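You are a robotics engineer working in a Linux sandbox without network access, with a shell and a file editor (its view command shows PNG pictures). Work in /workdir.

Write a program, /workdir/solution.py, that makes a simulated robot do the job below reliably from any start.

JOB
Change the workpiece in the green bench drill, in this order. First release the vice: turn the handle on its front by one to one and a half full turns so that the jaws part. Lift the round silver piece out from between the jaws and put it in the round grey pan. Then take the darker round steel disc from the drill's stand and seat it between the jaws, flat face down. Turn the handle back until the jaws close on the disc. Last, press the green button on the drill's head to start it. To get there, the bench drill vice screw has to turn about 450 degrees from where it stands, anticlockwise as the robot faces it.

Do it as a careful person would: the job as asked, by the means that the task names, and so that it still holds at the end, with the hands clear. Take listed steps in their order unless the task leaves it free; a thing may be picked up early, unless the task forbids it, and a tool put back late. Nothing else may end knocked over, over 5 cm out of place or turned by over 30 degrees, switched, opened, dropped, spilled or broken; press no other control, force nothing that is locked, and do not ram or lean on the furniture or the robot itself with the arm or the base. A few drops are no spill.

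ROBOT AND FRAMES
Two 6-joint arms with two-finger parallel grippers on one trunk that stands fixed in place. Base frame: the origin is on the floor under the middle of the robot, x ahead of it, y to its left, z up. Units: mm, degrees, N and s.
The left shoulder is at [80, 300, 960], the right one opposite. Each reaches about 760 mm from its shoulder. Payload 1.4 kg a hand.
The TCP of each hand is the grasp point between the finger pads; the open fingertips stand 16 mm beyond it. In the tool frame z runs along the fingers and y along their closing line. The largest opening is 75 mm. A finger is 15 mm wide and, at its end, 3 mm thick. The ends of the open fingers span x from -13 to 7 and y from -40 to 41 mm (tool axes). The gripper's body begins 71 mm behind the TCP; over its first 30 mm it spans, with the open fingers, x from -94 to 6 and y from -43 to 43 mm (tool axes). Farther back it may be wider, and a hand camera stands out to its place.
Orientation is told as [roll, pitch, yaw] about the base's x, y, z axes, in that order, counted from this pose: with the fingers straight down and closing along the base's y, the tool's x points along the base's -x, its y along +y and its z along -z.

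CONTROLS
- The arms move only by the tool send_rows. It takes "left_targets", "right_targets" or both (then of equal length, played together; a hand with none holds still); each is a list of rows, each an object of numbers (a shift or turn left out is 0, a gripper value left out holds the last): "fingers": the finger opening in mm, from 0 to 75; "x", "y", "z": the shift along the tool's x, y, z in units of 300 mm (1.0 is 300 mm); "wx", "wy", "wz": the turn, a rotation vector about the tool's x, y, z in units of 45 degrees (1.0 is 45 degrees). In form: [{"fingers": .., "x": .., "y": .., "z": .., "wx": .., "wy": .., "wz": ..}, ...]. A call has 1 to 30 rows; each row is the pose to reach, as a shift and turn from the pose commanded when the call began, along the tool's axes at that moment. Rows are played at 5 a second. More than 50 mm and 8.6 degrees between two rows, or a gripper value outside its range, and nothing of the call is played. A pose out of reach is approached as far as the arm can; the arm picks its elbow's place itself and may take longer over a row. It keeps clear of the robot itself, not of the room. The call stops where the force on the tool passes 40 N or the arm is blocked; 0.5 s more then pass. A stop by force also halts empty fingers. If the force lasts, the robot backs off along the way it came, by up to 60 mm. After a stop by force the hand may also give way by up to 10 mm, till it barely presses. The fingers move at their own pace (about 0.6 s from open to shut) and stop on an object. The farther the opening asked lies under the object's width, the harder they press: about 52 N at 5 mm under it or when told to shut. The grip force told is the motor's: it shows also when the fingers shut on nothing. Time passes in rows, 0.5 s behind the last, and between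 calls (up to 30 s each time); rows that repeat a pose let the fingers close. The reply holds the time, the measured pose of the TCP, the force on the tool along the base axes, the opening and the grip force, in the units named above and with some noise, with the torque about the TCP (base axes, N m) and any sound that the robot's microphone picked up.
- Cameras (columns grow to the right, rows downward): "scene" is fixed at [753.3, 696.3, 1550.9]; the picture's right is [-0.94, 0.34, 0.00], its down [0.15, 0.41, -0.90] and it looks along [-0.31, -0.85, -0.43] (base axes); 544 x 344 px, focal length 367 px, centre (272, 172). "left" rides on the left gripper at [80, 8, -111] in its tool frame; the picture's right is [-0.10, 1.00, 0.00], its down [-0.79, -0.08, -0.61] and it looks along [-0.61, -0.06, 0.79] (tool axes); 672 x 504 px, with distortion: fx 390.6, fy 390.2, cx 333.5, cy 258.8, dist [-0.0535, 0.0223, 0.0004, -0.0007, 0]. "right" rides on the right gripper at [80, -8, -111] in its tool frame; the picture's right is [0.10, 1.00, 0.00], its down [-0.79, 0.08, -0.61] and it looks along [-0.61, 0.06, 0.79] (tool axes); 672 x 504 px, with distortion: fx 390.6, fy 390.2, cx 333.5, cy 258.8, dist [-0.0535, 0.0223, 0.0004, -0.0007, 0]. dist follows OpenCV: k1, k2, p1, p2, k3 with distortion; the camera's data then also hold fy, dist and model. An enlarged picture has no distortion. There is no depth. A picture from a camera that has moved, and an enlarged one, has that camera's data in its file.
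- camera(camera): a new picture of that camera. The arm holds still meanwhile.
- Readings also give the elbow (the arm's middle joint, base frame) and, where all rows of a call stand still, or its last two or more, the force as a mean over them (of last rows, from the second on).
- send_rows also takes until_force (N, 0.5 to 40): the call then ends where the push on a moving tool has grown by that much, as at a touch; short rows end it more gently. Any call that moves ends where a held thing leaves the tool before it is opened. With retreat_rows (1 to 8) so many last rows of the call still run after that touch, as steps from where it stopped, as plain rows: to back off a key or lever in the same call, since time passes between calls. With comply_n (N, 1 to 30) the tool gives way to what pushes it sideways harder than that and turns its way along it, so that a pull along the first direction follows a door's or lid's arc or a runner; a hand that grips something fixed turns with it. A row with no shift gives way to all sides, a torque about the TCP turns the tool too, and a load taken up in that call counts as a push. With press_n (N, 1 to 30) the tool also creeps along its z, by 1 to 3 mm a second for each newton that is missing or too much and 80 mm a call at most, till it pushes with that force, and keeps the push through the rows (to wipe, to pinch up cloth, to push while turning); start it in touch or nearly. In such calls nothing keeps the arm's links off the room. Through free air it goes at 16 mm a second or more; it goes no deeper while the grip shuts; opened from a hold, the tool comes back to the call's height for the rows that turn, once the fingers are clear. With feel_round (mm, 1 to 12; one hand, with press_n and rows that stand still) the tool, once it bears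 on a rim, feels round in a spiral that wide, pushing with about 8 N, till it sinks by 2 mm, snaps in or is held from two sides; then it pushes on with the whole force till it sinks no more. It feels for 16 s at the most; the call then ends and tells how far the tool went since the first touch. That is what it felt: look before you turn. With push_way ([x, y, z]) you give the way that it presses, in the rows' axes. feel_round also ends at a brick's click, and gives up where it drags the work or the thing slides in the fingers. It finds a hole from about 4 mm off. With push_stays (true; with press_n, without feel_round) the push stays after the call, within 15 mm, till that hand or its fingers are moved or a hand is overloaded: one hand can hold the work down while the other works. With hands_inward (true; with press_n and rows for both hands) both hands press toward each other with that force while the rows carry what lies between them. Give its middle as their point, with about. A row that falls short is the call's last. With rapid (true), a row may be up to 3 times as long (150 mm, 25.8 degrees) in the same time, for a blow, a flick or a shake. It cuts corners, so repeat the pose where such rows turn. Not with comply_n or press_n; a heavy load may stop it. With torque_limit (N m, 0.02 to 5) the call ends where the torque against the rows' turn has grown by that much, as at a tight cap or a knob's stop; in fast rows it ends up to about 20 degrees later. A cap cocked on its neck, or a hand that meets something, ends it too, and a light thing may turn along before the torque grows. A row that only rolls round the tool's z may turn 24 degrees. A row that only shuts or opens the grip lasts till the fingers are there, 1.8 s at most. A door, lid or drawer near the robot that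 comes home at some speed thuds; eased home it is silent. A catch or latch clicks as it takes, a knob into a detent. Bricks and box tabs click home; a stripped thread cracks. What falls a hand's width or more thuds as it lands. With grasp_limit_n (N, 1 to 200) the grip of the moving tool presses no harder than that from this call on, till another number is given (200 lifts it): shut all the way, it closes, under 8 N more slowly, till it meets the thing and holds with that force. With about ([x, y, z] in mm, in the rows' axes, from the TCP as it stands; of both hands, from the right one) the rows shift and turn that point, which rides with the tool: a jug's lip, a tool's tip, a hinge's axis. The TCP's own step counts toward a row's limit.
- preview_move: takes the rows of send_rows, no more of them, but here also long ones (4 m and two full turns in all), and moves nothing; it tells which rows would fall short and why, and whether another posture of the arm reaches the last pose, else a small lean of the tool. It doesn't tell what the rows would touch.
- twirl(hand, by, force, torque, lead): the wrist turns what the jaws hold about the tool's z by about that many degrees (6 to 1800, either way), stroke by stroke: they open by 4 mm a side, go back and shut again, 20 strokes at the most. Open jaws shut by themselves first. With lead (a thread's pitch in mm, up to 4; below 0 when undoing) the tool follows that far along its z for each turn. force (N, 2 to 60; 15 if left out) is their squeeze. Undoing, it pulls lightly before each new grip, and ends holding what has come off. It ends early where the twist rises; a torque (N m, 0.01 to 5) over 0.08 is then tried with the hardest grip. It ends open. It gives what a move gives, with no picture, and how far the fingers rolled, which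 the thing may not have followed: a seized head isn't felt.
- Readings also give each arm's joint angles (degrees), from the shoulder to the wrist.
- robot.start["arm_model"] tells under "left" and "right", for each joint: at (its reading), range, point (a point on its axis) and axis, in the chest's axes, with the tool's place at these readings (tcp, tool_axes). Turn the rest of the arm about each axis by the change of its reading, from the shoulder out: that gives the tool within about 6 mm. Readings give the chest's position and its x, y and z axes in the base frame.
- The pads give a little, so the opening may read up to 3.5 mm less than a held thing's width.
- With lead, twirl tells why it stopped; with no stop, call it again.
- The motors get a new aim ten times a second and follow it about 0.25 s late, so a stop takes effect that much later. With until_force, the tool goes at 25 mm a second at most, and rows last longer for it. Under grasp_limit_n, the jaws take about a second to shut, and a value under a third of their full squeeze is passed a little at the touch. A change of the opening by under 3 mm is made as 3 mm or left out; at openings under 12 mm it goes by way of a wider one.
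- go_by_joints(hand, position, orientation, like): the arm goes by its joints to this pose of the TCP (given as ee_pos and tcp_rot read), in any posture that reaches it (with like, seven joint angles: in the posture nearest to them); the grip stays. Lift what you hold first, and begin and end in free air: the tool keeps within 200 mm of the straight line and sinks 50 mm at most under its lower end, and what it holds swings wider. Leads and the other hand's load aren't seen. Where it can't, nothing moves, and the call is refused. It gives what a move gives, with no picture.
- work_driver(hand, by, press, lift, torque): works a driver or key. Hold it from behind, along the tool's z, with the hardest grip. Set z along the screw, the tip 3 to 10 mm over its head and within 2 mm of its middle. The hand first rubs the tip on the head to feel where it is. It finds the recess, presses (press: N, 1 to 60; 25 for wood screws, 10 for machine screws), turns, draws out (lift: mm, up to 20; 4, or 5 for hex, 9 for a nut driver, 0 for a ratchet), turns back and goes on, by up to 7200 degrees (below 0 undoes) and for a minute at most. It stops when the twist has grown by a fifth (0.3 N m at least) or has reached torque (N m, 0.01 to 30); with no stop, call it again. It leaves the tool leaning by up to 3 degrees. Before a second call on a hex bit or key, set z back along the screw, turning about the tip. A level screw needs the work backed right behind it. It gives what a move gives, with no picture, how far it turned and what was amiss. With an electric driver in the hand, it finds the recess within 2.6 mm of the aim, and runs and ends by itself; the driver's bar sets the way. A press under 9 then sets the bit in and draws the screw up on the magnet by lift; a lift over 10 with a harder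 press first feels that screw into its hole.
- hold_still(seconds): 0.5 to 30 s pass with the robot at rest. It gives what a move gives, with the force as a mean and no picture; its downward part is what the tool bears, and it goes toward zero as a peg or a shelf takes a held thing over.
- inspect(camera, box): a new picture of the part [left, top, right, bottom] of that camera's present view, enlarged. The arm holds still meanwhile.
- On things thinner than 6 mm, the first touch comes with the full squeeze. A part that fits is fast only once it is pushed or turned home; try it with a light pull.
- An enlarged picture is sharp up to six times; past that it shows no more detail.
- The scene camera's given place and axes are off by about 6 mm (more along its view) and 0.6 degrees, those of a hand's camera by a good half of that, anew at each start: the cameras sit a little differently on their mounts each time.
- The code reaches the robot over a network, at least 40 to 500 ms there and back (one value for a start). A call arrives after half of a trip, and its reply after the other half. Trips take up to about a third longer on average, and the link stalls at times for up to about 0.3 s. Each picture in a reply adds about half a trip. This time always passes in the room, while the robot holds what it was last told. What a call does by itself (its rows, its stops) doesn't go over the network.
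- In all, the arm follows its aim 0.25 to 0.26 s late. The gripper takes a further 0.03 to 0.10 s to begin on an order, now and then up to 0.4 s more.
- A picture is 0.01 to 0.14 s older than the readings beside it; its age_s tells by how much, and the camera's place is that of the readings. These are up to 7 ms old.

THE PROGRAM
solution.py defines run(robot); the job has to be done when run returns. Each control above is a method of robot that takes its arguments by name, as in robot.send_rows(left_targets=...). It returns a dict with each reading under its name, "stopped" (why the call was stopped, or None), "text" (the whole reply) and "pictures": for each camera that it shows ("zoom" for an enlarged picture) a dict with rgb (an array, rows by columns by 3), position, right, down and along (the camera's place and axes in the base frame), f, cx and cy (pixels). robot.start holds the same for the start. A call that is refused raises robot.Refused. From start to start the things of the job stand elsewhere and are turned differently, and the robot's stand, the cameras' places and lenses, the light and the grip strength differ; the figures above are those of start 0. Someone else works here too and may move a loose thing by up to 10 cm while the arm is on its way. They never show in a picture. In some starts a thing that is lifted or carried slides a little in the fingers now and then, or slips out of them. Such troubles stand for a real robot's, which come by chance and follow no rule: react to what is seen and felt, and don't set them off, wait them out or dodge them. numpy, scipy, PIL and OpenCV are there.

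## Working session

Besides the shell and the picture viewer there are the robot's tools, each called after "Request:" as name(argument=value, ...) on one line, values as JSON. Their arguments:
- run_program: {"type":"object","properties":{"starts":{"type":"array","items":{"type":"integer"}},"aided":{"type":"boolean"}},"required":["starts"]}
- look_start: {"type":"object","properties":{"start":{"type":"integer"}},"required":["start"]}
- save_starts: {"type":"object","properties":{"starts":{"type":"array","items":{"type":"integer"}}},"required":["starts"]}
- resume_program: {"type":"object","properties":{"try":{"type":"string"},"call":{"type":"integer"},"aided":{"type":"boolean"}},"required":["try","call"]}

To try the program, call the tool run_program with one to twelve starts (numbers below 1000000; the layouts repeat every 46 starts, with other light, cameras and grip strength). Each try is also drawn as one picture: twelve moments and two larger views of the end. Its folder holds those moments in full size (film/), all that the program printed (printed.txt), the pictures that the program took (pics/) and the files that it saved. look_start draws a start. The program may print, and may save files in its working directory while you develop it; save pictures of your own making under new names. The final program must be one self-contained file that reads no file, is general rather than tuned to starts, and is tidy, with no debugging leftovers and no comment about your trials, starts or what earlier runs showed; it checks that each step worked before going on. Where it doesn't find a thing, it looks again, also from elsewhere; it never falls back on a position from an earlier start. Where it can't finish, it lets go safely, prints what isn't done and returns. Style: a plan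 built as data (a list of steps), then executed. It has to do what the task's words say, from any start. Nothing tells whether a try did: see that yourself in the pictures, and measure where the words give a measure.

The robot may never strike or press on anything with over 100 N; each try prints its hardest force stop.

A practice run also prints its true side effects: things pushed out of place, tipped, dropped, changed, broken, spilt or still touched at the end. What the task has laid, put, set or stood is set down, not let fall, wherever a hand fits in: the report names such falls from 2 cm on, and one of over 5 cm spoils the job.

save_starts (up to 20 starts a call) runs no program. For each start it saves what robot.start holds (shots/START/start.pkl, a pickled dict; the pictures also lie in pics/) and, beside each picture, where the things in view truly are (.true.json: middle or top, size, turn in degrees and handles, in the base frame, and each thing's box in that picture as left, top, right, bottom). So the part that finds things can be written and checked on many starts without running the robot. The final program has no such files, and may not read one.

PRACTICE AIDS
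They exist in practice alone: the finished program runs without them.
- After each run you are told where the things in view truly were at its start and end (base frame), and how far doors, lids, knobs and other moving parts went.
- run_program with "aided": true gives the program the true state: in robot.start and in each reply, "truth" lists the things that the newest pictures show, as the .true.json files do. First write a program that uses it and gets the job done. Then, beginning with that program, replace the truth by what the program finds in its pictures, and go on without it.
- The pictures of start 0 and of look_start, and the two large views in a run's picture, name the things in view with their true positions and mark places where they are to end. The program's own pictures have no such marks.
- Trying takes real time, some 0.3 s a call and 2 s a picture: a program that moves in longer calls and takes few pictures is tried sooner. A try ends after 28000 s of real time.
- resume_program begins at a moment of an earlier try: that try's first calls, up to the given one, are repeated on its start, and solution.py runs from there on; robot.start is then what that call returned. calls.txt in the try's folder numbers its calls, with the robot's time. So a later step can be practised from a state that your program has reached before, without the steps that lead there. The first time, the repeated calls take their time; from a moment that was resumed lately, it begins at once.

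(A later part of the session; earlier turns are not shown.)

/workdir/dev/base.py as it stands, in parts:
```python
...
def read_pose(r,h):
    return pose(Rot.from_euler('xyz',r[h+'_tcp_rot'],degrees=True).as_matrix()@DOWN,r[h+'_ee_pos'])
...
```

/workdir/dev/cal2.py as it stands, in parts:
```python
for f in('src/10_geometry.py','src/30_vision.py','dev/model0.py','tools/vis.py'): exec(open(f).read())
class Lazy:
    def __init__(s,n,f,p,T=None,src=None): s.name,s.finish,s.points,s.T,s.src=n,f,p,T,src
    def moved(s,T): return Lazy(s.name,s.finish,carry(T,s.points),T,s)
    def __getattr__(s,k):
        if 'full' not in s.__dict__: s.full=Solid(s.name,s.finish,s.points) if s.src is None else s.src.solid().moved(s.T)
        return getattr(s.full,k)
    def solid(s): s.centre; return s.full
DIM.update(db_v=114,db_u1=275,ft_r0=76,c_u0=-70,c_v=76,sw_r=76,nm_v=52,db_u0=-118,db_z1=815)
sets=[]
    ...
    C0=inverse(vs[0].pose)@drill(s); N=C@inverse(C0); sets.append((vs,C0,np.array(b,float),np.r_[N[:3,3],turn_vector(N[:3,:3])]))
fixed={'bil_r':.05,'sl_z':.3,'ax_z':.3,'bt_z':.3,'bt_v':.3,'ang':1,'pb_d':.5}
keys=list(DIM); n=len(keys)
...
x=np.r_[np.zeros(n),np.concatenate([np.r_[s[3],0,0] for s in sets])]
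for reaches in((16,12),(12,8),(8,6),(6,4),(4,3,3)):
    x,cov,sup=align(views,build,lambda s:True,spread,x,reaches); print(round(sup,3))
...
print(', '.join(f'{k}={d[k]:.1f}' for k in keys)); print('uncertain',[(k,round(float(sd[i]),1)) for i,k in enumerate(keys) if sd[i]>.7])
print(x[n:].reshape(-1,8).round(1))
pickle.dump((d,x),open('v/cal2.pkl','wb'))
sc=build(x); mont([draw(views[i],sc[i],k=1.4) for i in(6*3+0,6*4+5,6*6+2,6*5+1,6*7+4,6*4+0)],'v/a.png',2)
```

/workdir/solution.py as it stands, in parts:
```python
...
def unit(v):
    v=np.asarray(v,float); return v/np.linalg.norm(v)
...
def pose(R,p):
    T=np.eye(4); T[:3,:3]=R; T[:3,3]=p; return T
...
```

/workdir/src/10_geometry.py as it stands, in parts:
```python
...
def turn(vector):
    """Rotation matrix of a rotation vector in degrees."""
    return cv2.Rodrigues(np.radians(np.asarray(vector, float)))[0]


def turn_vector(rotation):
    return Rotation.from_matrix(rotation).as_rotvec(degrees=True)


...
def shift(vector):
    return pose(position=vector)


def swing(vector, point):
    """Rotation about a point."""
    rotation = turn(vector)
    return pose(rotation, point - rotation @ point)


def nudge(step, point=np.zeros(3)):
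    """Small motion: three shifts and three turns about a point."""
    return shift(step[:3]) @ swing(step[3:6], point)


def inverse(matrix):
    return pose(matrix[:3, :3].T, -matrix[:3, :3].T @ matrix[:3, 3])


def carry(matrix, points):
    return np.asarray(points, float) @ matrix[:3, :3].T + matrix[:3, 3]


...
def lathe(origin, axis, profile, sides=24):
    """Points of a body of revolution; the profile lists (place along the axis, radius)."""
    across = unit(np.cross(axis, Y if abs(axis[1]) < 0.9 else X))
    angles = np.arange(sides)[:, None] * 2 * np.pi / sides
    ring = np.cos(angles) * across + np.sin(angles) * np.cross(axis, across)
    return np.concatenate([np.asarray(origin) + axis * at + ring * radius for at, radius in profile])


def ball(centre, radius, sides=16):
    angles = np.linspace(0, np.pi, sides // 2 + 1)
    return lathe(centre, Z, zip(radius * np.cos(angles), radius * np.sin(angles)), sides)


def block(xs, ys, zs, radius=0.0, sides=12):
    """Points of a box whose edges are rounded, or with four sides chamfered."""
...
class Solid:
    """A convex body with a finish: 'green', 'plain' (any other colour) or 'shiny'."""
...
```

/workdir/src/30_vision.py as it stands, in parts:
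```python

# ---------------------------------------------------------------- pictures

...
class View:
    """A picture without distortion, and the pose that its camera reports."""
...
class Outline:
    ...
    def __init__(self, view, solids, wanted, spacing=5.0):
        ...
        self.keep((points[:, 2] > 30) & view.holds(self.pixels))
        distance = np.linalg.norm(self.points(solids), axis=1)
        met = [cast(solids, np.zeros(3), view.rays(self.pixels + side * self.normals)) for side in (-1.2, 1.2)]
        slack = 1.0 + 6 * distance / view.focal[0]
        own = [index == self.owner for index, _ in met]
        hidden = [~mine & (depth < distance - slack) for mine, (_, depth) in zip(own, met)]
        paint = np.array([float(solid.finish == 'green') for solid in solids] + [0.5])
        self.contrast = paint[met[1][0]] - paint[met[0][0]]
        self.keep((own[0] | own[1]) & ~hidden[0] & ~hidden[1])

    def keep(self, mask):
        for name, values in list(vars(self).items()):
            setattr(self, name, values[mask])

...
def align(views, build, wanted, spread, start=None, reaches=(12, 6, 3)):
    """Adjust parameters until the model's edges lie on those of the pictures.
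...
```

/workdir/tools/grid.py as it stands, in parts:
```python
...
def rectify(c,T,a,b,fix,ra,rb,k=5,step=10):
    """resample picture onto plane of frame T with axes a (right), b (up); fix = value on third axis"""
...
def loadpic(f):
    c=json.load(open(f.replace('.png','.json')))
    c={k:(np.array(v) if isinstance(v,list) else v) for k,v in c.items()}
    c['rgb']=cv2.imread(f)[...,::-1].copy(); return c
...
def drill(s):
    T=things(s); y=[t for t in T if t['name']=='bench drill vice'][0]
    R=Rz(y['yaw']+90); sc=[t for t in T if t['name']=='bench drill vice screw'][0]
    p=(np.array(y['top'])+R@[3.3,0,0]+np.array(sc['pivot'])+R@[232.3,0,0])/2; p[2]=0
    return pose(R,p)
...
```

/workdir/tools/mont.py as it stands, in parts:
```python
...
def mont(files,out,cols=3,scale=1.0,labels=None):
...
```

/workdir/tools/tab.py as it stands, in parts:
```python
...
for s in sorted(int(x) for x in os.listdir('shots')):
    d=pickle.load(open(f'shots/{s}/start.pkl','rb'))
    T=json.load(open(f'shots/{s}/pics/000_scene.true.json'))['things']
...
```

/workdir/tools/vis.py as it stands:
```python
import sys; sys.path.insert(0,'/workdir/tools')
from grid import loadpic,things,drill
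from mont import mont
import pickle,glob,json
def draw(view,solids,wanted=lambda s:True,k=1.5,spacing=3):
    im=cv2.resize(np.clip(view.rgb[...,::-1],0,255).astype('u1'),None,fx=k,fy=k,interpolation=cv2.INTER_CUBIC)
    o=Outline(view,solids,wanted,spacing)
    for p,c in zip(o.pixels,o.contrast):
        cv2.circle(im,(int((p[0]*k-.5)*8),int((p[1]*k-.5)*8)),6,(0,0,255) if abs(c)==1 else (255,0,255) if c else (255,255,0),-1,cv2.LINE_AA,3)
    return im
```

View /workdir/v/a.png

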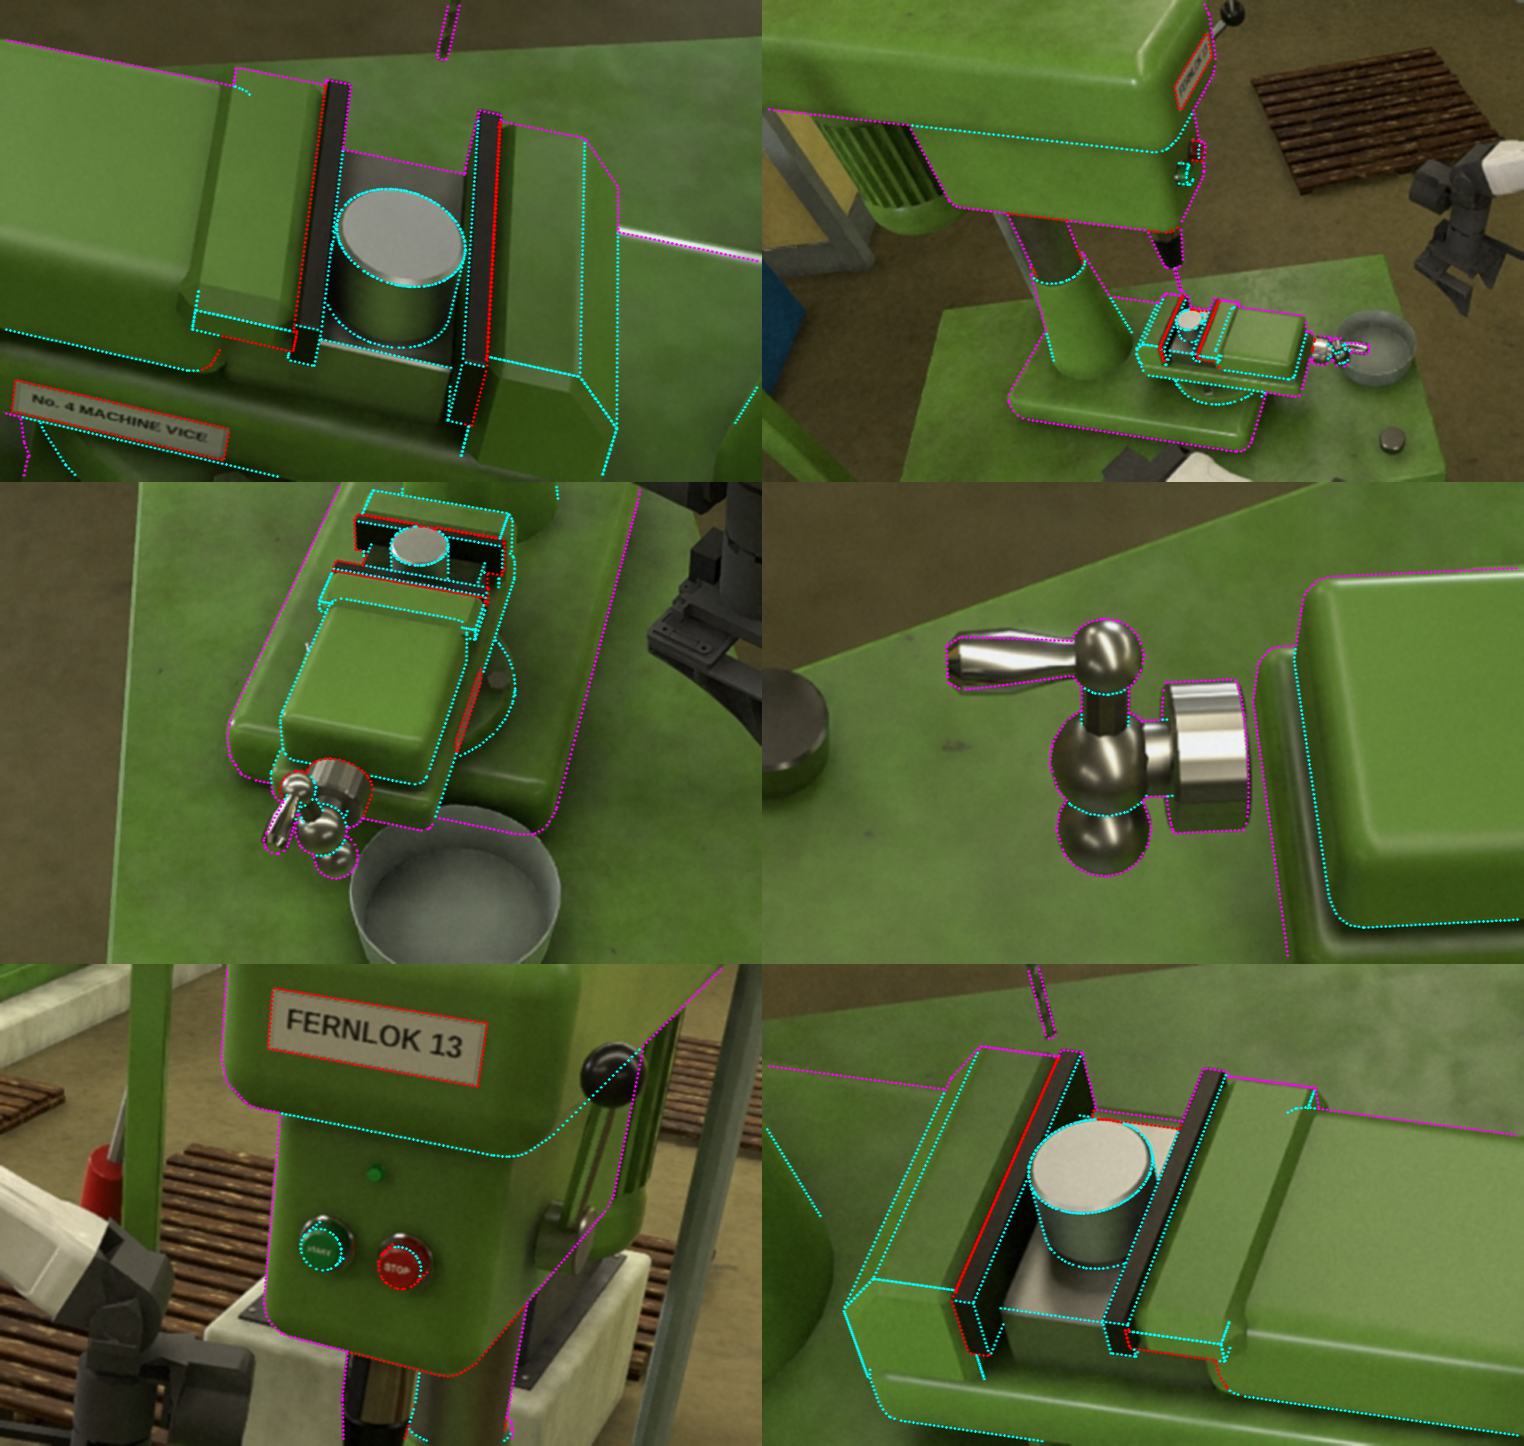

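```bash
cd /workdir; python3 - <<'E'
import pickle,re
d,x=pickle.load(open('v/cal2.pkl','rb'))
d.update(jb_u0=-66,jb_u1=-30.5,jb_z0=912,jb_z1=931.5,jb_r=5,jb_v=55,fb_u0=28,fb_v=55,fb_z1=931.5,fb_ut=58,fb_zs=912,bil_c=1.5,pg_r2=9,pg_r1=7.5,pg_r3=5.5,ft_r0=74,mp_z0=911,bt_u=-63.5)
src=open('dev/cal2.py').read()
src=re.sub(r"DIM.update\(.*\)\n","DIM.update("+repr({k:round(float(v),1) for k,v in d.items()})+")\n",src)
src=src.replace("for reaches in((16,12),(12,8),(8,6),(6,4),(4,3,3)):","x[n:]=pickle.load(open('v/cal2.pkl','rb'))[1][n:]\nfor reaches in((5,4,4),(4,3,3)):").replace("(d,x),open('v/cal2.pkl'","(d,x),open('v/cal3.pkl'").replace("'bil_r':.05,","'bil_r':.05,'bil_c':.05,'jb_r':.1,'pg_r2':.1,").replace("(6*3+0,6*4+5,6*6+2,6*5+1,6*7+4,6*4+0)","(6*3+0,6*4+0)").replace("print(x[n:].reshape(-1,8).round(1))","print(x[n:].reshape(-1,8)[:,6:].round(1).tolist())")
open('dev/cal3.py','w').write(src)
E
python3 dev/cal3.py
```

```text
0.469
0.466
vb_u0=-180.0, vb_u1=70.0, vb_v=55.5, vb_z0=849.8, vb_z1=881.2, vb_r=8.2, mb_u0=-171.0, mb_u1=-48.2, mb_v=49.1, mb_z0=883.0, mb_z1=927.9, mb_r=9.2, jb_u0=-66.8, jb_u1=-30.8, jb_v=54.7, jb_z0=910.8, jb_z1=931.5, jb_r=5.3, mp_u0=-30.8, mp_u1=-22.6, p_v=54.8, mp_z0=911.7, p_z1=928.4, fp_u0=20.4, fp_u1=27.8, fp_z0=900.1, fb_u0=27.2, fb_u1=70.3, fb_ut=60.0, fb_zs=913.9, fb_v=55.4, fb_z1=929.3, sl_v=42.1, sl_z=909.9, lb_u0=-115.2, lb_u1=-44.7, lb_z0=857.5, lb_z1=873.6, sw_u=-40.2, sw_r=78.2, sw_z1=835.7, db_u0=-110.0, db_u1=283.4, db_v=121.8, db_z1=828.9, db_r=21.7, col_u=180.4, col_r=33.1, ft_r0=65.9, ft_r1=38.3, ft_z1=1024.4, h_u0=-49.8, h_u1=250.7, h_v=65.1, h_z0=1170.2, h_r=19.5, c_u0=-80.7, c_u1=418.1, c_v=91.2, c_z0=1309.0, c_z1=1416.0, c_r=27.6, nm_v=55.2, nm_z0=1350.0, nm_z1=1380.4, bt_u=-62.6, bt_r=11.9, bt_v=22.5, bt_z=1240.5, ch_z0=1060.9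, ch_r0=13.4, ch_z1=1124.7, ch_r1=21.6, bit_z=1001.2, bit_r=1.7, hub_u=-232.0, hub_r=15.9, cw_d=24.9, cw_r=13.8, pb_d=37.3, pb_r=10.9, bar_r=6.7, col0=-212.8, col1=-193.2, colr=21.5, nk_r=10.8, pg_u0=-276.8, pg_r0=5.5, pg_u1=-272.9, pg_r1=7.0, pg_u2=-259.4, pg_r2=9.0, pg_r3=3.8, ang=19.9, ax_z=905.6, bil_r=20.2, bil_c=1.5
uncertain [('h_u1', 0.7), ('c_u1', 7.5), ('c_z1', 0.8), ('ch_z1', 1.5), ('pg_u1', 1.7)]
[[-0.5, 0.3], [-0.3, -0.4], [-0.9, -0.4], [-0.5, -0.5], [-0.5, 0.0], [0.1, 0.0], [-1.0, -0.3], [-1.3, -0.4]]
```

View /workdir/v/a.png

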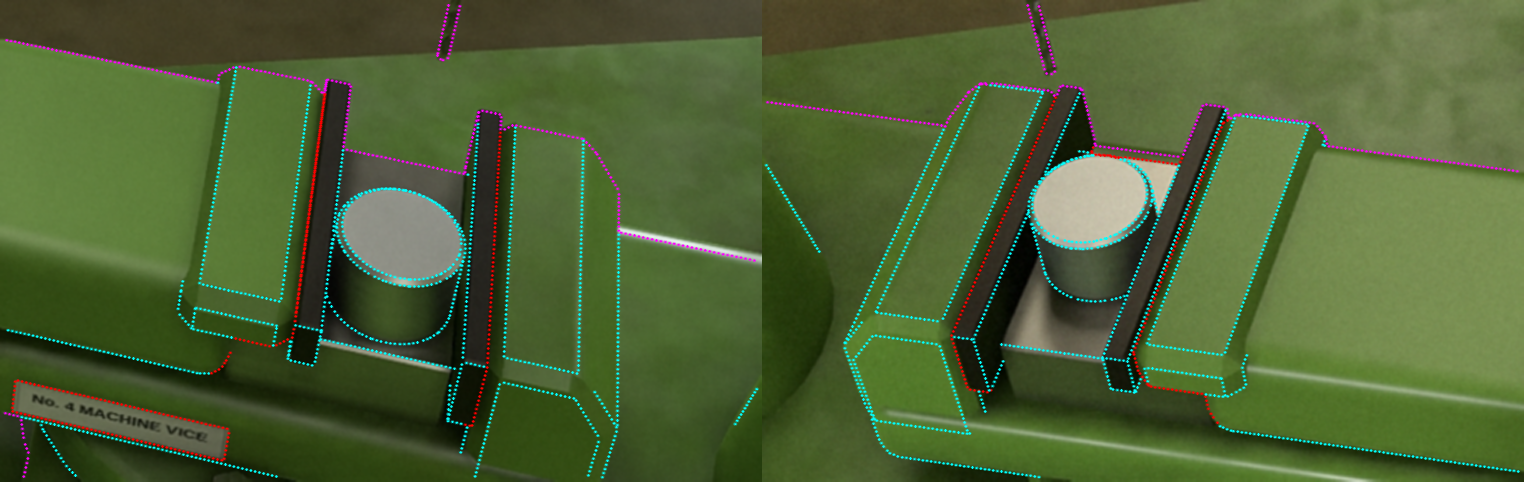

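```bash
cd /workdir
cat > dev/cal4.py <<'E'
for f in('src/10_geometry.py','src/30_vision.py','tools/vis.py'): exec(open(f).read())
import base
src=open('dev/cal2.py').read(); exec(src[src.index('class Lazy'):src.index('DIM.update')])
F=dict(x1=6.5,xt=-5.5,zt=16,t0=3,t1=7.5,t2=14,t3=25,xb1=-28,xb2=-47,xb3=-62,ib1=0,ib2=0,ib3=2,zp=-61,w=0,z3=-52,dy=0)
def fing(d,w=75):
    class O: pass
    o=O(); o.__dict__.update(d); out=[]
    L=[(o.zt,o.xt,o.t0,0),(-10,o.xb1,o.t1,o.ib1),(-31,o.xb2,o.t2,o.ib2),(o.z3,o.xb3,o.t3,o.ib3),(o.zp,o.xb3,o.t3,o.ib3)]
    for s in(1,-1):
        ring=[[(o.x1,0,z),(o.x1,t,z),(xb,t,z),(xb,ib,z)] for z,xb,t,ib in L]
        for k,(a,b) in enumerate(((0,2),(1,3),(2,5))):
            p=np.array(sum(ring[a:b],[]),float); p[:,1]=s*(p[:,1]+w/2+o.w)+o.dy; out.append((f'f{k}','plain',p))
    out.append(('palm','plain',block((-90,o.x1),(-62,62),(-83,o.zp))))
    return out
sets=[]
for s in range(0,40):
    st=pickle.load(open(f'shots/{s}/start.pkl','rb'))
    for h in('left','right'):
        v=View(st['pictures'][h]); sets.append((v,inverse(v.pose)@base.read_pose(st,h),h))
print(inverse(sets[0][1]).round(3),inverse(sets[1][1]).round(3))
keys=list(F); n=len(keys)
def dims(x): return {k:F[k]+x[i] for i,k in enumerate(keys)}
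want=lambda s:s.name[0]=='f'
# per picture poses first
S=[Solid(*p) for p in fing(F)]; xs=[]
for it in range(3):
    xs=[];sups=[]
    for v,C,h in sets:
        x,cov,sup=align([v],lambda x:[moved(S,nudge(x)@C)],want,[2.5,2.5,2.5,.3,.3,.3],None,(24,16,8,4,3)); xs.append(x); sups.append(sup)
    xs=np.array(xs); print('mean',xs[0::2].mean(0).round(2),xs[1::2].mean(0).round(2),'sd',xs.std(0).round(2),np.percentile(sups,[0,10,50,100]).round(2))
    mean=[xs[0::2].mean(0)*0,xs[1::2].mean(0)*0]; m=xs.mean(0)
    def build(x):
        P=[Lazy(*p) for p in fing(dims(x))]
        return [[p.moved(nudge(y)@C) for p in P] for (v,C,h),y in zip(sets,xs)]
    x,cov,sup=align([s[0] for s in sets],build,want,[.02 if k in('x1','zt','z3','zp','dy') else 2 for k in keys],None,(6,4,3)); F=dims(x); S=[Solid(*p) for p in fing(F)]
    print(round(sup,2),{k:round(float(v),1) for k,v in F.items()})
tip=np.array([carry(inverse(C)@nudge(y)@C,[0,0,10]) for (v,C,h),y in zip(sets,xs)])-[0,0,10]
print('tip shift',tip[0::2].mean(0).round(2),tip[1::2].mean(0).round(2),tip.std(0).round(2))
mont([draw(sets[i][0],moved(S,nudge(xs[i])@sets[i][1]),want,k=1.2) for i in(0,7)],'v/a.png',2)
E
python3 dev/cal4.py; python3 - <<'E'
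import sys; sys.path.insert(0,'tools')
from grid import *
from mont import mont
mont([rectify(loadpic(f'shots/{s}/pics/000_scene.png'),drill(s),0,1,770,(-600,700),(-600,600),.42,50) for s in(7,12,17)],'v/b.png',3)
E
```

```text
[[-9.80000e-02 -7.87000e-01 -6.09000e-01  8.05000e+01]
 [ 9.95000e-01 -7.80000e-02 -6.00000e-02  7.37100e+00]
 [-0.00000e+00 -6.12000e-01  7.91000e-01 -1.11322e+02]
 [ 0.00000e+00  0.00000e+00  0.00000e+00  1.00000e+00]] [[ 9.50000e-02 -7.87000e-01 -6.10000e-01  8.09840e+01]
 [ 9.95000e-01  7.50000e-02  5.90000e-02 -8.44800e+00]
 [-0.00000e+00 -6.12000e-01  7.90000e-01 -1.10844e+02]
 [ 0.00000e+00  0.00000e+00  0.00000e+00  1.00000e+00]]
mean [-0.09  1.02 -0.4  -0.07  0.06  0.18] [-0.06  0.33 -1.42 -0.17 -0.02 -0.13] sd [2.16 1.99 3.35 0.19 0.13 0.32] [0.12 0.13 0.18 0.24]
0.22 {'x1': 6.5, 'xt': -6.2, 'zt': 16.0, 't0': 2.5, 't1': 7.0, 't2': 15.2, 't3': 24.1, 'xb1': -22.5, 'xb2': -38.1, 'xb3': -62.0, 'ib1': -1.0, 'ib2': -0.8, 'ib3': 2.2, 'zp': -61.0, 'w': 0.1, 'z3': -52.0, 'dy': -0.0}
mean [ 0.09  0.73 -1.15 -0.25  0.03  0.05] [-0.14  0.22 -1.82 -0.22 -0.04 -0.09] sd [2.11 2.04 3.41 0.14 0.14 0.25] [0.15 0.19 0.24 0.33]
0.24 {'x1': 6.5, 'xt': -6.1, 'zt': 16.0, 't0': 2.3, 't1': 6.7, 't2': 15.3, 't3': 24.1, 'xb1': -17.2, 'xb2': -35.0, 'xb3': -61.9, 'ib1': -2.3, 'ib2': -1.4, 'ib3': 2.7, 'zp': -61.0, 'w': 0.2, 'z3': -52.0, 'dy': -0.0}
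mean [ 0.08  0.97 -1.29 -0.13  0.07  0.07] [-0.17  0.5  -1.99 -0.1  -0.07 -0.15] sd [2.11 2.06 3.46 0.14 0.15 0.27] [0.17 0.2  0.25 0.33]
0.25 {'x1': 6.5, 'xt': -6.0, 'zt': 16.0, 't0': 2.1, 't1': 6.6, 't2': 15.2, 't3': 24.1, 'xb1': -13.5, 'xb2': -33.0, 'xb3': -62.2, 'ib1': -3.3, 'ib2': -2.0, 'ib3': 2.6, 'zp': -61.0, 'w': 0.3, 'z3': -52.0, 'dy': -0.0}
tip shift [-0.28  0.24 -1.8 ] [ 0.57 -0.43 -2.02] [3.19 2.28 2.58]
```

View /workdir/v/a.png

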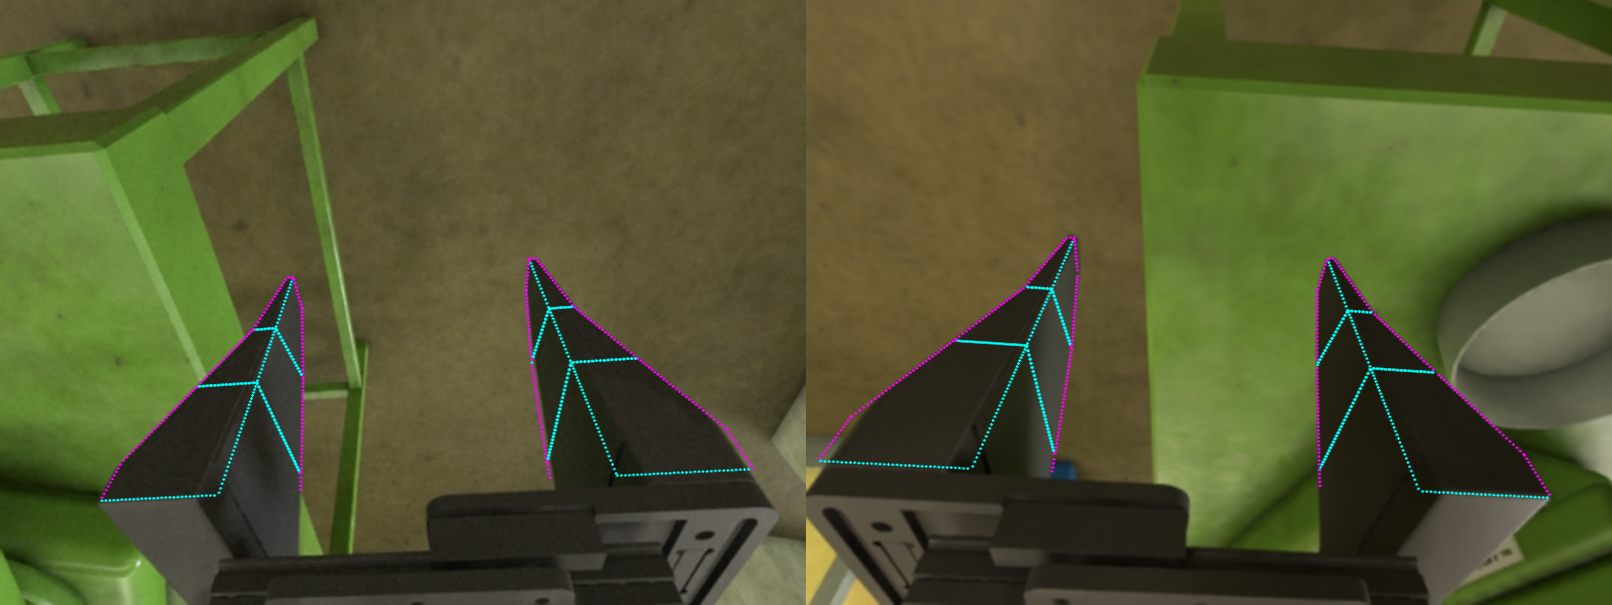

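View /workdir/v/b.png

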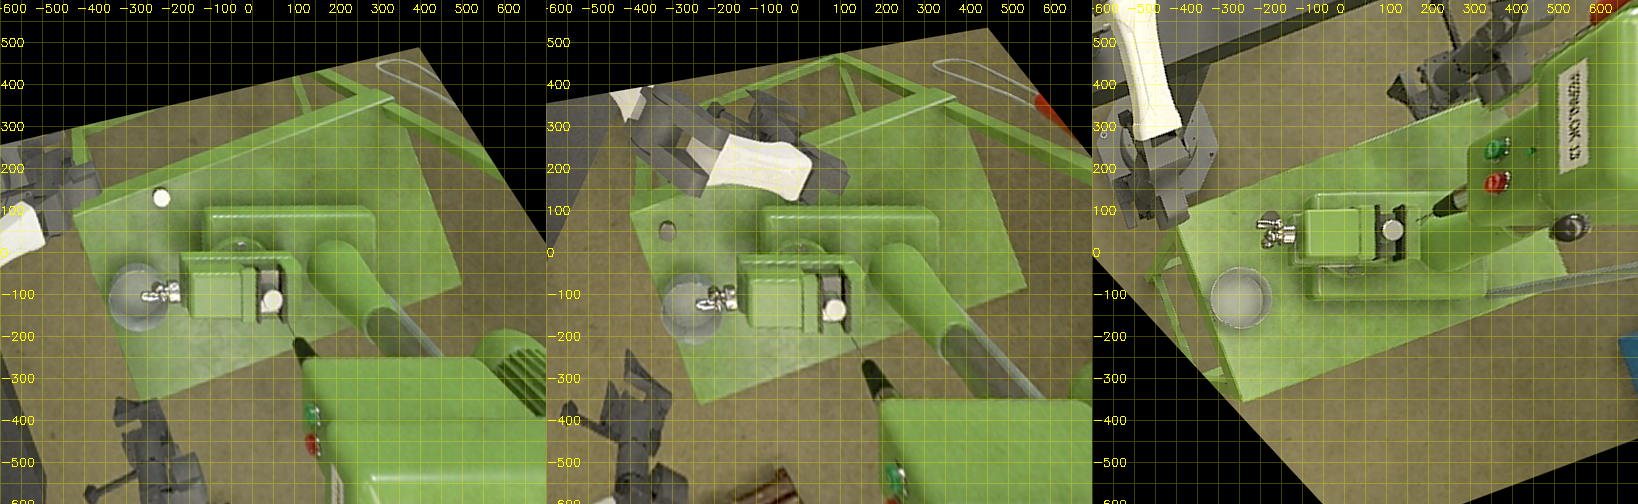

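```bash
cd /workdir; python3 - <<'E'
s=open('src/30_vision.py').read()
s=s.replace("""        self.keep((own[0] | own[1]) & ~hidden[0] & ~hidden[1])
""","""        names = np.array([solid.name for solid in solids] + [''])
        seam = (met[0][0] != met[1][0]) & (names[met[0][0]] == names[met[1][0]])
        self.keep((own[0] | own[1]) & ~hidden[0] & ~hidden[1] & ~seam)
""")
open('src/30_vision.py','w').write(s)
s=open('dev/cal4.py').read()
s=s.replace("out.append((f'f{k}','plain',p))","out.append(('finger','shiny',p))").replace("for it in range(3):","for it in range(4):")
s=s.replace("    mean=[xs[0::2].mean(0)*0,xs[1::2].mean(0)*0]; m=xs.mean(0)\n","    if it<3: xs[0::2]-=xs[0::2].mean(0); xs[1::2]-=xs[1::2].mean(0)\n")
s=s.replace("[.02 if k in('x1','zt','z3','zp','dy') else 2 for k in keys],None,(6,4,3)","[.001 if k in('x1','zp','xb1','xb2','xb3','xt') else 2 for k in keys],None,(8,6,4,3)")
s=s.replace("k=1.2","k=.9")
open('dev/cal4.py','w').write(s)
E
python3 dev/cal4.py | tail -9
```

```text
mean [ 0.33  0.91 -1.16 -0.27 -0.05 -0.02] [-0.35  0.24 -1.76 -0.29  0.07  0.06] sd [2.09 2.05 3.51 0.12 0.12 0.15] [0.13 0.28 0.35 0.51]
0.44 {'x1': 6.5, 'xt': -5.5, 'zt': 14.7, 't0': 2.2, 't1': 6.3, 't2': 14.5, 't3': 24.7, 'xb1': -28.0, 'xb2': -47.0, 'xb3': -62.0, 'ib1': 0.7, 'ib2': 2.3, 'ib3': 2.0, 'zp': -61.0, 'w': 0.0, 'z3': -54.9, 'dy': 0.2}
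mean [ 0.07  0.09 -0.43 -0.09 -0.01  0.  ] [-0.41 -0.67 -0.36 -0.06  0.05  0.04] sd [2.12 2.07 3.96 0.12 0.12 0.17] [0.43 0.46 0.56 0.77]
0.47 {'x1': 6.5, 'xt': -5.5, 'zt': 14.7, 't0': 2.3, 't1': 6.3, 't2': 14.5, 't3': 24.7, 'xb1': -28.0, 'xb2': -47.0, 'xb3': -62.0, 'ib1': 0.7, 'ib2': 2.3, 'ib3': 2.0, 'zp': -61.0, 'w': 0.1, 'z3': -55.0, 'dy': 0.1}
mean [ 0.1   0.06 -0.15 -0.1  -0.    0.01] [-0.35 -0.7  -0.06 -0.07  0.05  0.04] sd [2.12 2.08 3.96 0.12 0.12 0.17] [0.43 0.47 0.56 0.77]
0.47 {'x1': 6.5, 'xt': -5.5, 'zt': 14.7, 't0': 2.3, 't1': 6.3, 't2': 14.5, 't3': 24.7, 'xb1': -28.0, 'xb2': -47.0, 'xb3': -62.0, 'ib1': 0.7, 'ib2': 2.3, 'ib3': 2.0, 'zp': -61.0, 'w': 0.1, 'z3': -55.0, 'dy': 0.1}
mean [ 0.1   0.06 -0.15 -0.1  -0.    0.01] [-0.35 -0.7  -0.06 -0.07  0.05  0.04] sd [2.12 2.08 3.96 0.12 0.12 0.17] [0.43 0.47 0.56 0.77]
0.57 {'x1': 6.5, 'xt': -5.5, 'zt': 13.5, 't0': 2.8, 't1': 6.5, 't2': 14.9, 't3': 25.0, 'xb1': -28.0, 'xb2': -47.0, 'xb3': -62.0, 'ib1': 1.0, 'ib2': 2.5, 'ib3': 2.0, 'zp': -61.0, 'w': -0.2, 'z3': -55.0, 'dy': 0.1}
tip shift [-0.17  0.08 -0.3 ] [ 0.42 -0.27  0.29] [3.27 2.3  3.17]
```

```bash
cd /workdir; cat > src/20_model.py <<'E'


# ---------------------------------------------------------------- shapes
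# The drill's frame has its origin on the floor under the spindle, x along the vice screw away
# from the operator, y to the operator's left and z up.

STAND_TOP = 770.0
PAN_FLOOR = 774.0
SEAT = 910.0                            # floor of the gap between the jaws
DECK = 928.0                            # flat back of the sliding jaw
JAW_TOP = 931.0
FIXED_FACE, SLIDING_FACE = 20.4, -22.6  # the jaws' faces; the sliding one at zero travel
SCREW_LEAD = 4.0
HUB = np.array([-232.0, 0.0, 905.8])
CRANK_RADIUS = 37.3
BUTTON = np.array([-63.0, 22.5, 1240.3])
LAMP = np.array([-54.0, 0.0, 1280.0])
PIECE_RADIUS = 20.0
PIECE_HEIGHT = {'silver piece': 29.0, 'steel disc': 20.0}
STAND_POSE = pose(turn(20 * Z), (32, 3, 0))
STAND_HALF = np.array([400.0, 235.0])

STAND = Solid('stand', 'green', block((-400, 400), (-235, 235), (730, STAND_TOP))).moved(STAND_POSE)
DRILL = [
    Solid('bed', 'green', block((-180, 70), (-55.5, 55.5), (850, 881.5), 8)),
    Solid('slide', 'plain', block((-100, 30), (-42, 42), (875, SEAT))),
    Solid('fixed plate', 'plain', block((FIXED_FACE, 27.8), (-54.8, 54.8), (900, 928.5))),
    Solid('fixed jaw', 'green', np.r_[block((27.5, 60), (-55, 55), (870, 929.5), 5, 4),
                                      block((27.5, 70), (-55, 55), (870, 914), 5, 4)]),
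    Solid('label', 'plain', block((-115, -45), (-55.8, -40), (857.5, 873.5))),
    Solid('swivel', 'green', lathe((-40, 0, 0), Z, [(820, 78), (836, 78)], 32)),
    Solid('base', 'green', block((-110, 283), (-122, 122), (765, 829), 21)),
    Solid('foot', 'green', lathe((180, 0, 0), Z, [(815, 70), (1024, 38.5)])),
    Solid('column', 'shiny', lathe((180, 0, 0), Z, [(1000, 33), (1200, 33)])),
    Solid('head', 'green', block((-50, 250.5), (-65, 65), (1170, 1350), 19.5)),
    Solid('cover', 'green', block((-80.5, 419), (-91, 91), (1309, 1416), 27.5)),
    Solid('name plate', 'plain', block((-80.8, 0), (-55, 55), (1350, 1380))),
    Solid('start button', 'green', lathe(BUTTON, X, [(0, 11.8), (20, 11.8)])),
    Solid('stop button', 'shiny', lathe(BUTTON * (1, -1, 1), X, [(0, 11.8), (20, 11.8)])),
    Solid('chuck', 'shiny', lathe((0, 0, 0), Z, [(1061, 13.4), (1125, 21.6), (1190, 21.6)])),
    Solid('bit', 'shiny', lathe((0, 0, 0), Z, [(1001, 1.9), (1070, 1.9)], 8)),
    Solid('collar', 'shiny', lathe(HUB, X, [(19.2, 21.5), (38.8, 21.5)])),
    Solid('neck', 'shiny', lathe(HUB, X, [(0, 10.8), (25, 10.8)])),
    Solid('hub', 'shiny', ball(HUB, 15.9)),
]
# Known only roughly: they hide things and are kept clear of, but are not matched to pictures.
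SURROUNDINGS = [
    STAND,
    Solid('feed lever', 'shiny', np.r_[ball((60, -85, 1230), 26), ball((-78, -98, 1345), 22)]),
    Solid('motor', 'green', lathe((330, 0, 0), Z, [(1140, 80), (1310, 80)])),
    Solid('post', 'green', lathe((325, 345, 0), Z, [(700, 35), (1600, 35)], 8)),
]
SLIDING_JAW = [
    Solid('deck', 'green', block((-171, -50), (-49, 49), (883, DECK), 9)),
    Solid('sliding jaw', 'green', block((-66.8, -30.8), (-54.8, 54.8), (911, JAW_TOP), 5, 4)),
    Solid('sliding plate', 'plain', block((-30.8, SLIDING_FACE), (-54.8, 54.8), (911.5, 928.5))),
]
CRANK = [
    Solid('weight', 'shiny', ball(HUB - 25 * Z, 13.8)),
    Solid('bar', 'shiny', lathe(HUB, Z, [(0, 6.7), (35, 6.7)], 12)),
    Solid('knob', 'shiny', ball(HUB + CRANK_RADIUS * Z, 10.9)),
    Solid('peg', 'shiny', lathe(HUB + CRANK_RADIUS * Z, X, [(-44.8, 5.5), (-41, 7.2), (-28, 9), (-7, 4.8)], 12)),
]
PIECES = {name: Solid(name, 'shiny', lathe((0, 0, 0), Z, [(0, 18.5), (1.5, 20), (height - 1.5, 20), (height, 18.5)], 32))
          for name, height in PIECE_HEIGHT.items()}
PAN_PROFILE = [(0, 56.0), (12, 63.0), (40, 69.0)]
PAN = Solid('pan', 'plain', lathe((0, 0, 0), Z, PAN_PROFILE, 40))
TRUNK = [
    Solid('trunk', 'plain', block((-70, 130), (-390, 390), (850, 925))),
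    Solid('trunk', 'plain', lathe((0, 0, 0), Z, [(0, 70), (850, 70)], 12)),
    Solid('trunk', 'plain', lathe((-10, 0, 0), Z, [(900, 35), (1700, 35)], 12)),
]

# Sections through a finger in the tool's frame: z, x of its back, its thickness, its back's set-off.
FINGER_SECTIONS = [(14.5, -5.5, 2.5, 0), (-10, -28, 6.4, 0.8), (-31, -47, 14.6, 2.4), (-55, -62, 24.8, 2), (-61, -62, 24.8, 2)]
FINGER_EDGE = 6.5                       # x of the finger's straight edge
FINGER_END = 16.0
FINGERS = [(side, Solid('finger', 'shiny', [(x, side * y, z) for z, back, thick, set_off in FINGER_SECTIONS[first:first + count]
                                            for x, y in ((FINGER_EDGE, 0), (FINGER_EDGE, thick), (back, thick), (back, set_off))]))
           for side in (1, -1) for first, count in ((0, 2), (1, 2), (2, 3))]
PALM = [
    Solid('palm', 'plain', block((-94, 7), (-64, 64), (-83, -60))),
    Solid('palm', 'plain', lathe((-44, 0, 0), Z, [(-200, 31), (-83, 31)], 12)),
]


def crank_pose(angle):
    """The crank turned anticlockwise, as the operator faces it, from where its peg is on top."""
    return swing(-angle * X, HUB)


def hand_solids(opening):
    return [finger.moved(shift(side * opening / 2 * Y)) for side, finger in FINGERS] + PALM
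E
cat > src/40_arm.py <<'E'


# ---------------------------------------------------------------- arms

TOOL_DOWN = np.diag([-1.0, 1.0, -1.0])
TURNING_JOINTS = [0, 1, 3, 4, 5, 6]
DIRECTIONS = unit(np.r_[[Z, -Z], lathe((0, 0, 0), Z, [(0, 1)], 24), lathe((0, 0, 0), Z, [(1, 1), (-1, 1)], 8),
                        lathe((0, 0, 0), Z, [(2.4, 1), (-2.4, 1), (1, 2.4), (-1, 2.4)], 4)]).astype(np.float32)


def tool_axes(azimuth, tilt, roll=0.0):
    """Fingers tilted from straight down toward an azimuth, then rolled about themselves."""
    return turn(azimuth * Z) @ turn(-tilt * Y) @ TOOL_DOWN @ turn(roll * Z)


def between(start, end, millimetres, degrees):
    """Poses along the straight way from start (left out) to end, in steps no longer than given."""
    vector, way = turn_vector(end[:3, :3] @ start[:3, :3].T), end[:3, 3] - start[:3, 3]
    count = int(max(np.linalg.norm(way) / millimetres, np.linalg.norm(vector) / degrees)) + 1
    return [pose(turn(vector * k / count) @ start[:3, :3], start[:3, 3] + way * k / count) for k in range(1, count + 1)]


def beads(start, end, radius, count):
    return np.c_[np.linspace(start, end, count), np.full(count, radius)]


class Obstacles:
    """Quick, slightly pessimistic distances from spheres to convex solids."""

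    def __init__(self, solids):
        self.extents = np.array([(solid.points @ DIRECTIONS.T).max(0) for solid in solids], np.float32)
        self.low = np.array([solid.points.min(0) for solid in solids])
        self.high = np.array([solid.points.max(0) for solid in solids])

    def clearance(self, spheres, horizon=60.0):
        centres, radii = spheres[:, :3], spheres[:, 3]
        apart = np.maximum(self.low[:, None] - centres, centres - self.high[:, None]).max(2) - radii
        solid, sphere = np.nonzero(apart < horizon)
        if not len(solid):
            return horizon
        gaps = ((centres.astype(np.float32) @ DIRECTIONS.T)[sphere] - self.extents[solid]).max(1) - radii[sphere]
        return min(horizon, float(gaps.min()))


class Kinematics:
    """One arm's chain of six joints, in the base frame."""

    def __init__(self, start, name):
        model = start['arm_model'][name]
        chest = pose(np.array(start['chest axes']).T, start['chest position'])
        self.home = np.array(model['at'])[TURNING_JOINTS]
        self.low, self.high = np.array(model['range'])[TURNING_JOINTS].T
        self.points = carry(chest, np.array(model['point'])[TURNING_JOINTS])
        self.axes = unit(np.array(model['axis'])[TURNING_JOINTS] @ chest[:3, :3].T)
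        self.tool = chest @ pose(Rotation.from_matrix(np.array(model['tool_axes']).T).as_matrix(), model['tcp'])
        twists = np.zeros((6, 4, 4))
        twists[:, :3, :3] = np.cross(np.eye(3), self.axes[:, None])
        twists[:, :3, 3] = np.cross(self.points, self.axes)
        self.twists, self.squares = twists, twists @ twists

    def chain(self, joints):
        """The tool's pose, and a point and the direction of each joint's axis."""
        angles = np.radians(joints - self.home)[:, None, None]
        links = np.eye(4) + np.sin(angles) * self.twists + (1 - np.cos(angles)) * self.squares
        for k in range(1, 6):
            links[k] = links[k - 1] @ links[k]
        points = (links[:, :3, :3] @ self.points[..., None])[..., 0] + links[:, :3, 3]
        return links[5] @ self.tool, points, (links[:, :3, :3] @ self.axes[..., None])[..., 0]

    def solve(self, target, near, forward=None, spare=3.0):
        """Joint angles near the given ones that put the tool at the target; None if there are none."""
        joints, low = np.array(near, float), self.low + spare + [0, 0, 5, 0, 0, 0]
        for _ in range(40):
            tool, points, axes = (forward or self.chain)(joints)
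            miss = np.r_[target[:3, 3] - tool[:3, 3], 200 * cv2.Rodrigues(target[:3, :3] @ tool[:3, :3].T)[0].ravel()]
            if miss @ miss < 0.01:
                return joints
            jacobian = np.c_[np.cross(axes, tool[:3, 3] - points), 200 * axes]
            step = np.degrees(np.linalg.solve(jacobian @ jacobian.T + 60 * np.eye(6), jacobian @ miss))
            before, joints = joints, np.clip(joints + step * min(1, 25 / np.abs(step).max()), low, self.high - spare)
            if np.abs(joints - before).max() < 0.003:
                break
        return joints if miss @ miss < 0.3 else None


def hand_spheres(opening, camera):
    """Spheres that cover the gripper, in the tool's frame."""
    finger = np.concatenate([
        beads((4.5, 1.5, 14), (4.5, 2, -58), 2, 13), beads((-4, 1.5, 14), (-45, 3, -31), 2, 11),
        beads((2.5, 3.5, -10), (2.5, 21, -54), 4, 6), beads((-24, 3.5, -10), (-56, 20, -45), 4, 6),
        beads((-56, 6, -45), (-88, 6, -56), 7, 4), beads((-88, 20, -56), (-2, 20, -62), 8, 6)])
    finger[:, 1] += opening / 2
    palm = [beads((x, -36, -71), (x, 36, -71), 12, 5) for x in (-5, -31, -57, -83)]
    return np.concatenate([finger, finger * (1, -1, 1, 1), *palm, beads((-44, 0, -100), (-44, 0, -175), 31, 4),
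                           beads((-82, 0, -98), (-82, 0, -98), 20, 1), beads((0, 0, camera[2]), camera, 7, 8),
                           beads(camera, camera, 17, 1)])


def link_spheres(chain):
    """Spheres that cover the upper arm, the forearm and the wrist, in the frame of the chain."""
    tool, points, _ = chain
    wrist = carry(tool, (-44, 0, -170))
    outward = unit(points[4] - carry(tool, (-44, 0, -167)))
    return np.concatenate([beads((points[1] + 2 * points[2]) / 3, points[2], 42, 3), beads(points[2], points[3], 42, 7)[1:],
                           beads(wrist + 45 * outward, wrist + 66 * outward, 39, 2)])


def find_way(start, goal, free, low, high, random):
    """A list of joint postures from start to goal whose straight connections are free, or None."""
    def passable(a, b):
        count = int(np.abs(b - a).max() / 1.5) + 2
        order = sorted(range(1, count), key=lambda k: -(k & -k))
        return all(free(a + (b - a) * k / count) for k in order)

    def grow(tree, toward, stride):
        nearest = int(np.argmin(np.abs(np.array([node for node, _ in tree]) - toward).sum(1)))
        way = toward - tree[nearest][0]
        node = tree[nearest][0] + way * min(1, stride / max(np.abs(way).max(), 1e-9))
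        if free(node) and passable(tree[nearest][0], node):
            tree.append((node, nearest))
            return True
        return False

    def trace(tree):
        nodes, at = [], len(tree) - 1
        while at is not None:
            nodes.append(tree[at][0])
            at = tree[at][1]
        return nodes

    if passable(start, goal):
        return [start, goal]
    trees = [[(start, None)], [(goal, None)]]
    for attempt in range(900):
        this, other = trees[attempt % 2], trees[1 - attempt % 2]
        around = start + (goal - start) * random.random() + random.normal(0, 18 + attempt / 20, 6)
        if grow(this, np.clip(around, low, high), 14) and grow(other, this[-1][0], 360):
            way = trace(trees[0])[::-1] + trace(trees[1])[1:]
            for _ in range(40):
                first, last = sorted(random.integers(0, len(way), 2))
                if last - first > 1 and passable(way[first], way[last]):
                    way = way[:first + 1] + way[last:]
            return way
    return None
E
cat > dev/rec.py <<'E'


class Recorder:
    """Development only: keeps every call and reply."""
    def __init__(s,robot): s._r=robot; s.log=[('start',{},robot.start)]; s.start=robot.start; s.Refused=robot.Refused
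    def __getattr__(s,k):
        f=getattr(s._r,k)
        def g(**kw):
            r=f(**kw); s.log.append((k,kw,r)); return r
        return g
    def save(s):
        import pickle; pickle.dump(s.log,open('log.pkl','wb'))
def truth_frame(T):
    y=[t for t in T if t['name']=='bench drill vice'][0]; sc=[t for t in T if t['name']=='bench drill vice screw'][0]
    R=turn((y['yaw']+90)*Z); p=(np.array(y['top'])+R@[3.3,0,0]+np.array(sc['pivot'])+R@[232.3,0,0])/2; p[2]=0
    return pose(R,p)
def rpose(r,h): return pose(Rotation.from_euler('xyz',r[h+'_tcp_rot'],degrees=True).as_matrix()@TOOL_DOWN,r[h+'_ee_pos'])
def rjoints(r,h): return np.array(r[h+'_joint angles'])[TURNING_JOINTS]
E
cat > dev/e4.py <<'E'
def run(robot):
    robot=Recorder(robot); st=robot.start; D=truth_frame(st['truth']); Di=inverse(D); rnd=np.random.default_rng(1)
    obs=Obstacles(DRILL+SURROUNDINGS+SLIDING_JAW+moved(CRANK,crank_pose(20))+moved(TRUNK,Di)+[Solid('x','plain',block((-420,-100),(-300,250),(770,815)))])
    for h,side in(('right',-1),('left',1)):
        k=Kinematics(st,h); H=hand_spheres(75,(80,8*side,-111)); cmd=rpose(st,h); q=k.home.copy()
        def clear(j):
            c=k.chain(j); S=np.r_[np.c_[carry(c[0],H[:,:3]),H[:,3]],link_spheres(c)]
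            if (side*S[:,1]).min()<-150: return -1
            return obs.clearance(np.c_[carry(Di,S[:,:3]),S[:,3]])
        goals=[]
        while len(goals)<16:
            R=tool_axes(rnd.uniform(-70,70),rnd.uniform(10,85),rnd.uniform(-70,70)*(rnd.random()<.5))
            tgt=carry(D,(rnd.uniform(-200,0),0,915)); d=rnd.uniform(200,330); a=np.radians(rnd.uniform(15,28))
            p=tgt-R@(np.array([80,0,-111])+d*np.array([-np.sin(a),0,np.cos(a)]))
            j=k.solve(pose(R,p),[0,30,90,10,90,0],spare=8)
            if j is not None and clear(j)>35: goals.append(j)
        goals.sort(key=lambda j:j[1]); goals.append(k.home)
        for g in goals:
            way=find_way(q,g,lambda j:clear(j)>min(28,clear(k.home)-1),k.low+5,k.high-5,rnd)
            if way is None: print('no way'); continue
            P=[]
            for a,b in zip(way,way[1:]):
                n=int(np.abs(b-a).max()/.25)+1; last=P[-1] if P else cmd
                for i in range(1,n+1):
                    T=k.chain(a+(b-a)*i/n)[0]
                    if i==n or np.linalg.norm(T[:3,3]-last[:3,3])>35 or np.linalg.norm(turn_vector(T[:3,:3]@last[:3,:3].T))>7: P.append(T); last=T
            for i in range(0,len(P),30):
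                rows=[]
                for T in P[i:i+30]:
                    E=inverse(cmd)@T; rows.append(dict(zip(('x','y','z','wx','wy','wz'),map(float,np.r_[E[:3,3]/300,turn_vector(E[:3,:3])/45]))))
                r=robot.send_rows(**{h+'_targets':rows}); cmd=P[i:i+30][-1]
                if r['stopped']: print(r['stopped']); robot.save(); return
            q=g; robot.camera(camera=h)
    print(robot.preview_move(left_targets=[dict(x=0.1),dict(z=4.)])['text'])
    print(robot.log[-2][2].keys())
    robot.save()
E
cat src/*.py dev/rec.py dev/e4.py > solution.py; python3 -c "import solution"
```

```text
(no output)
```

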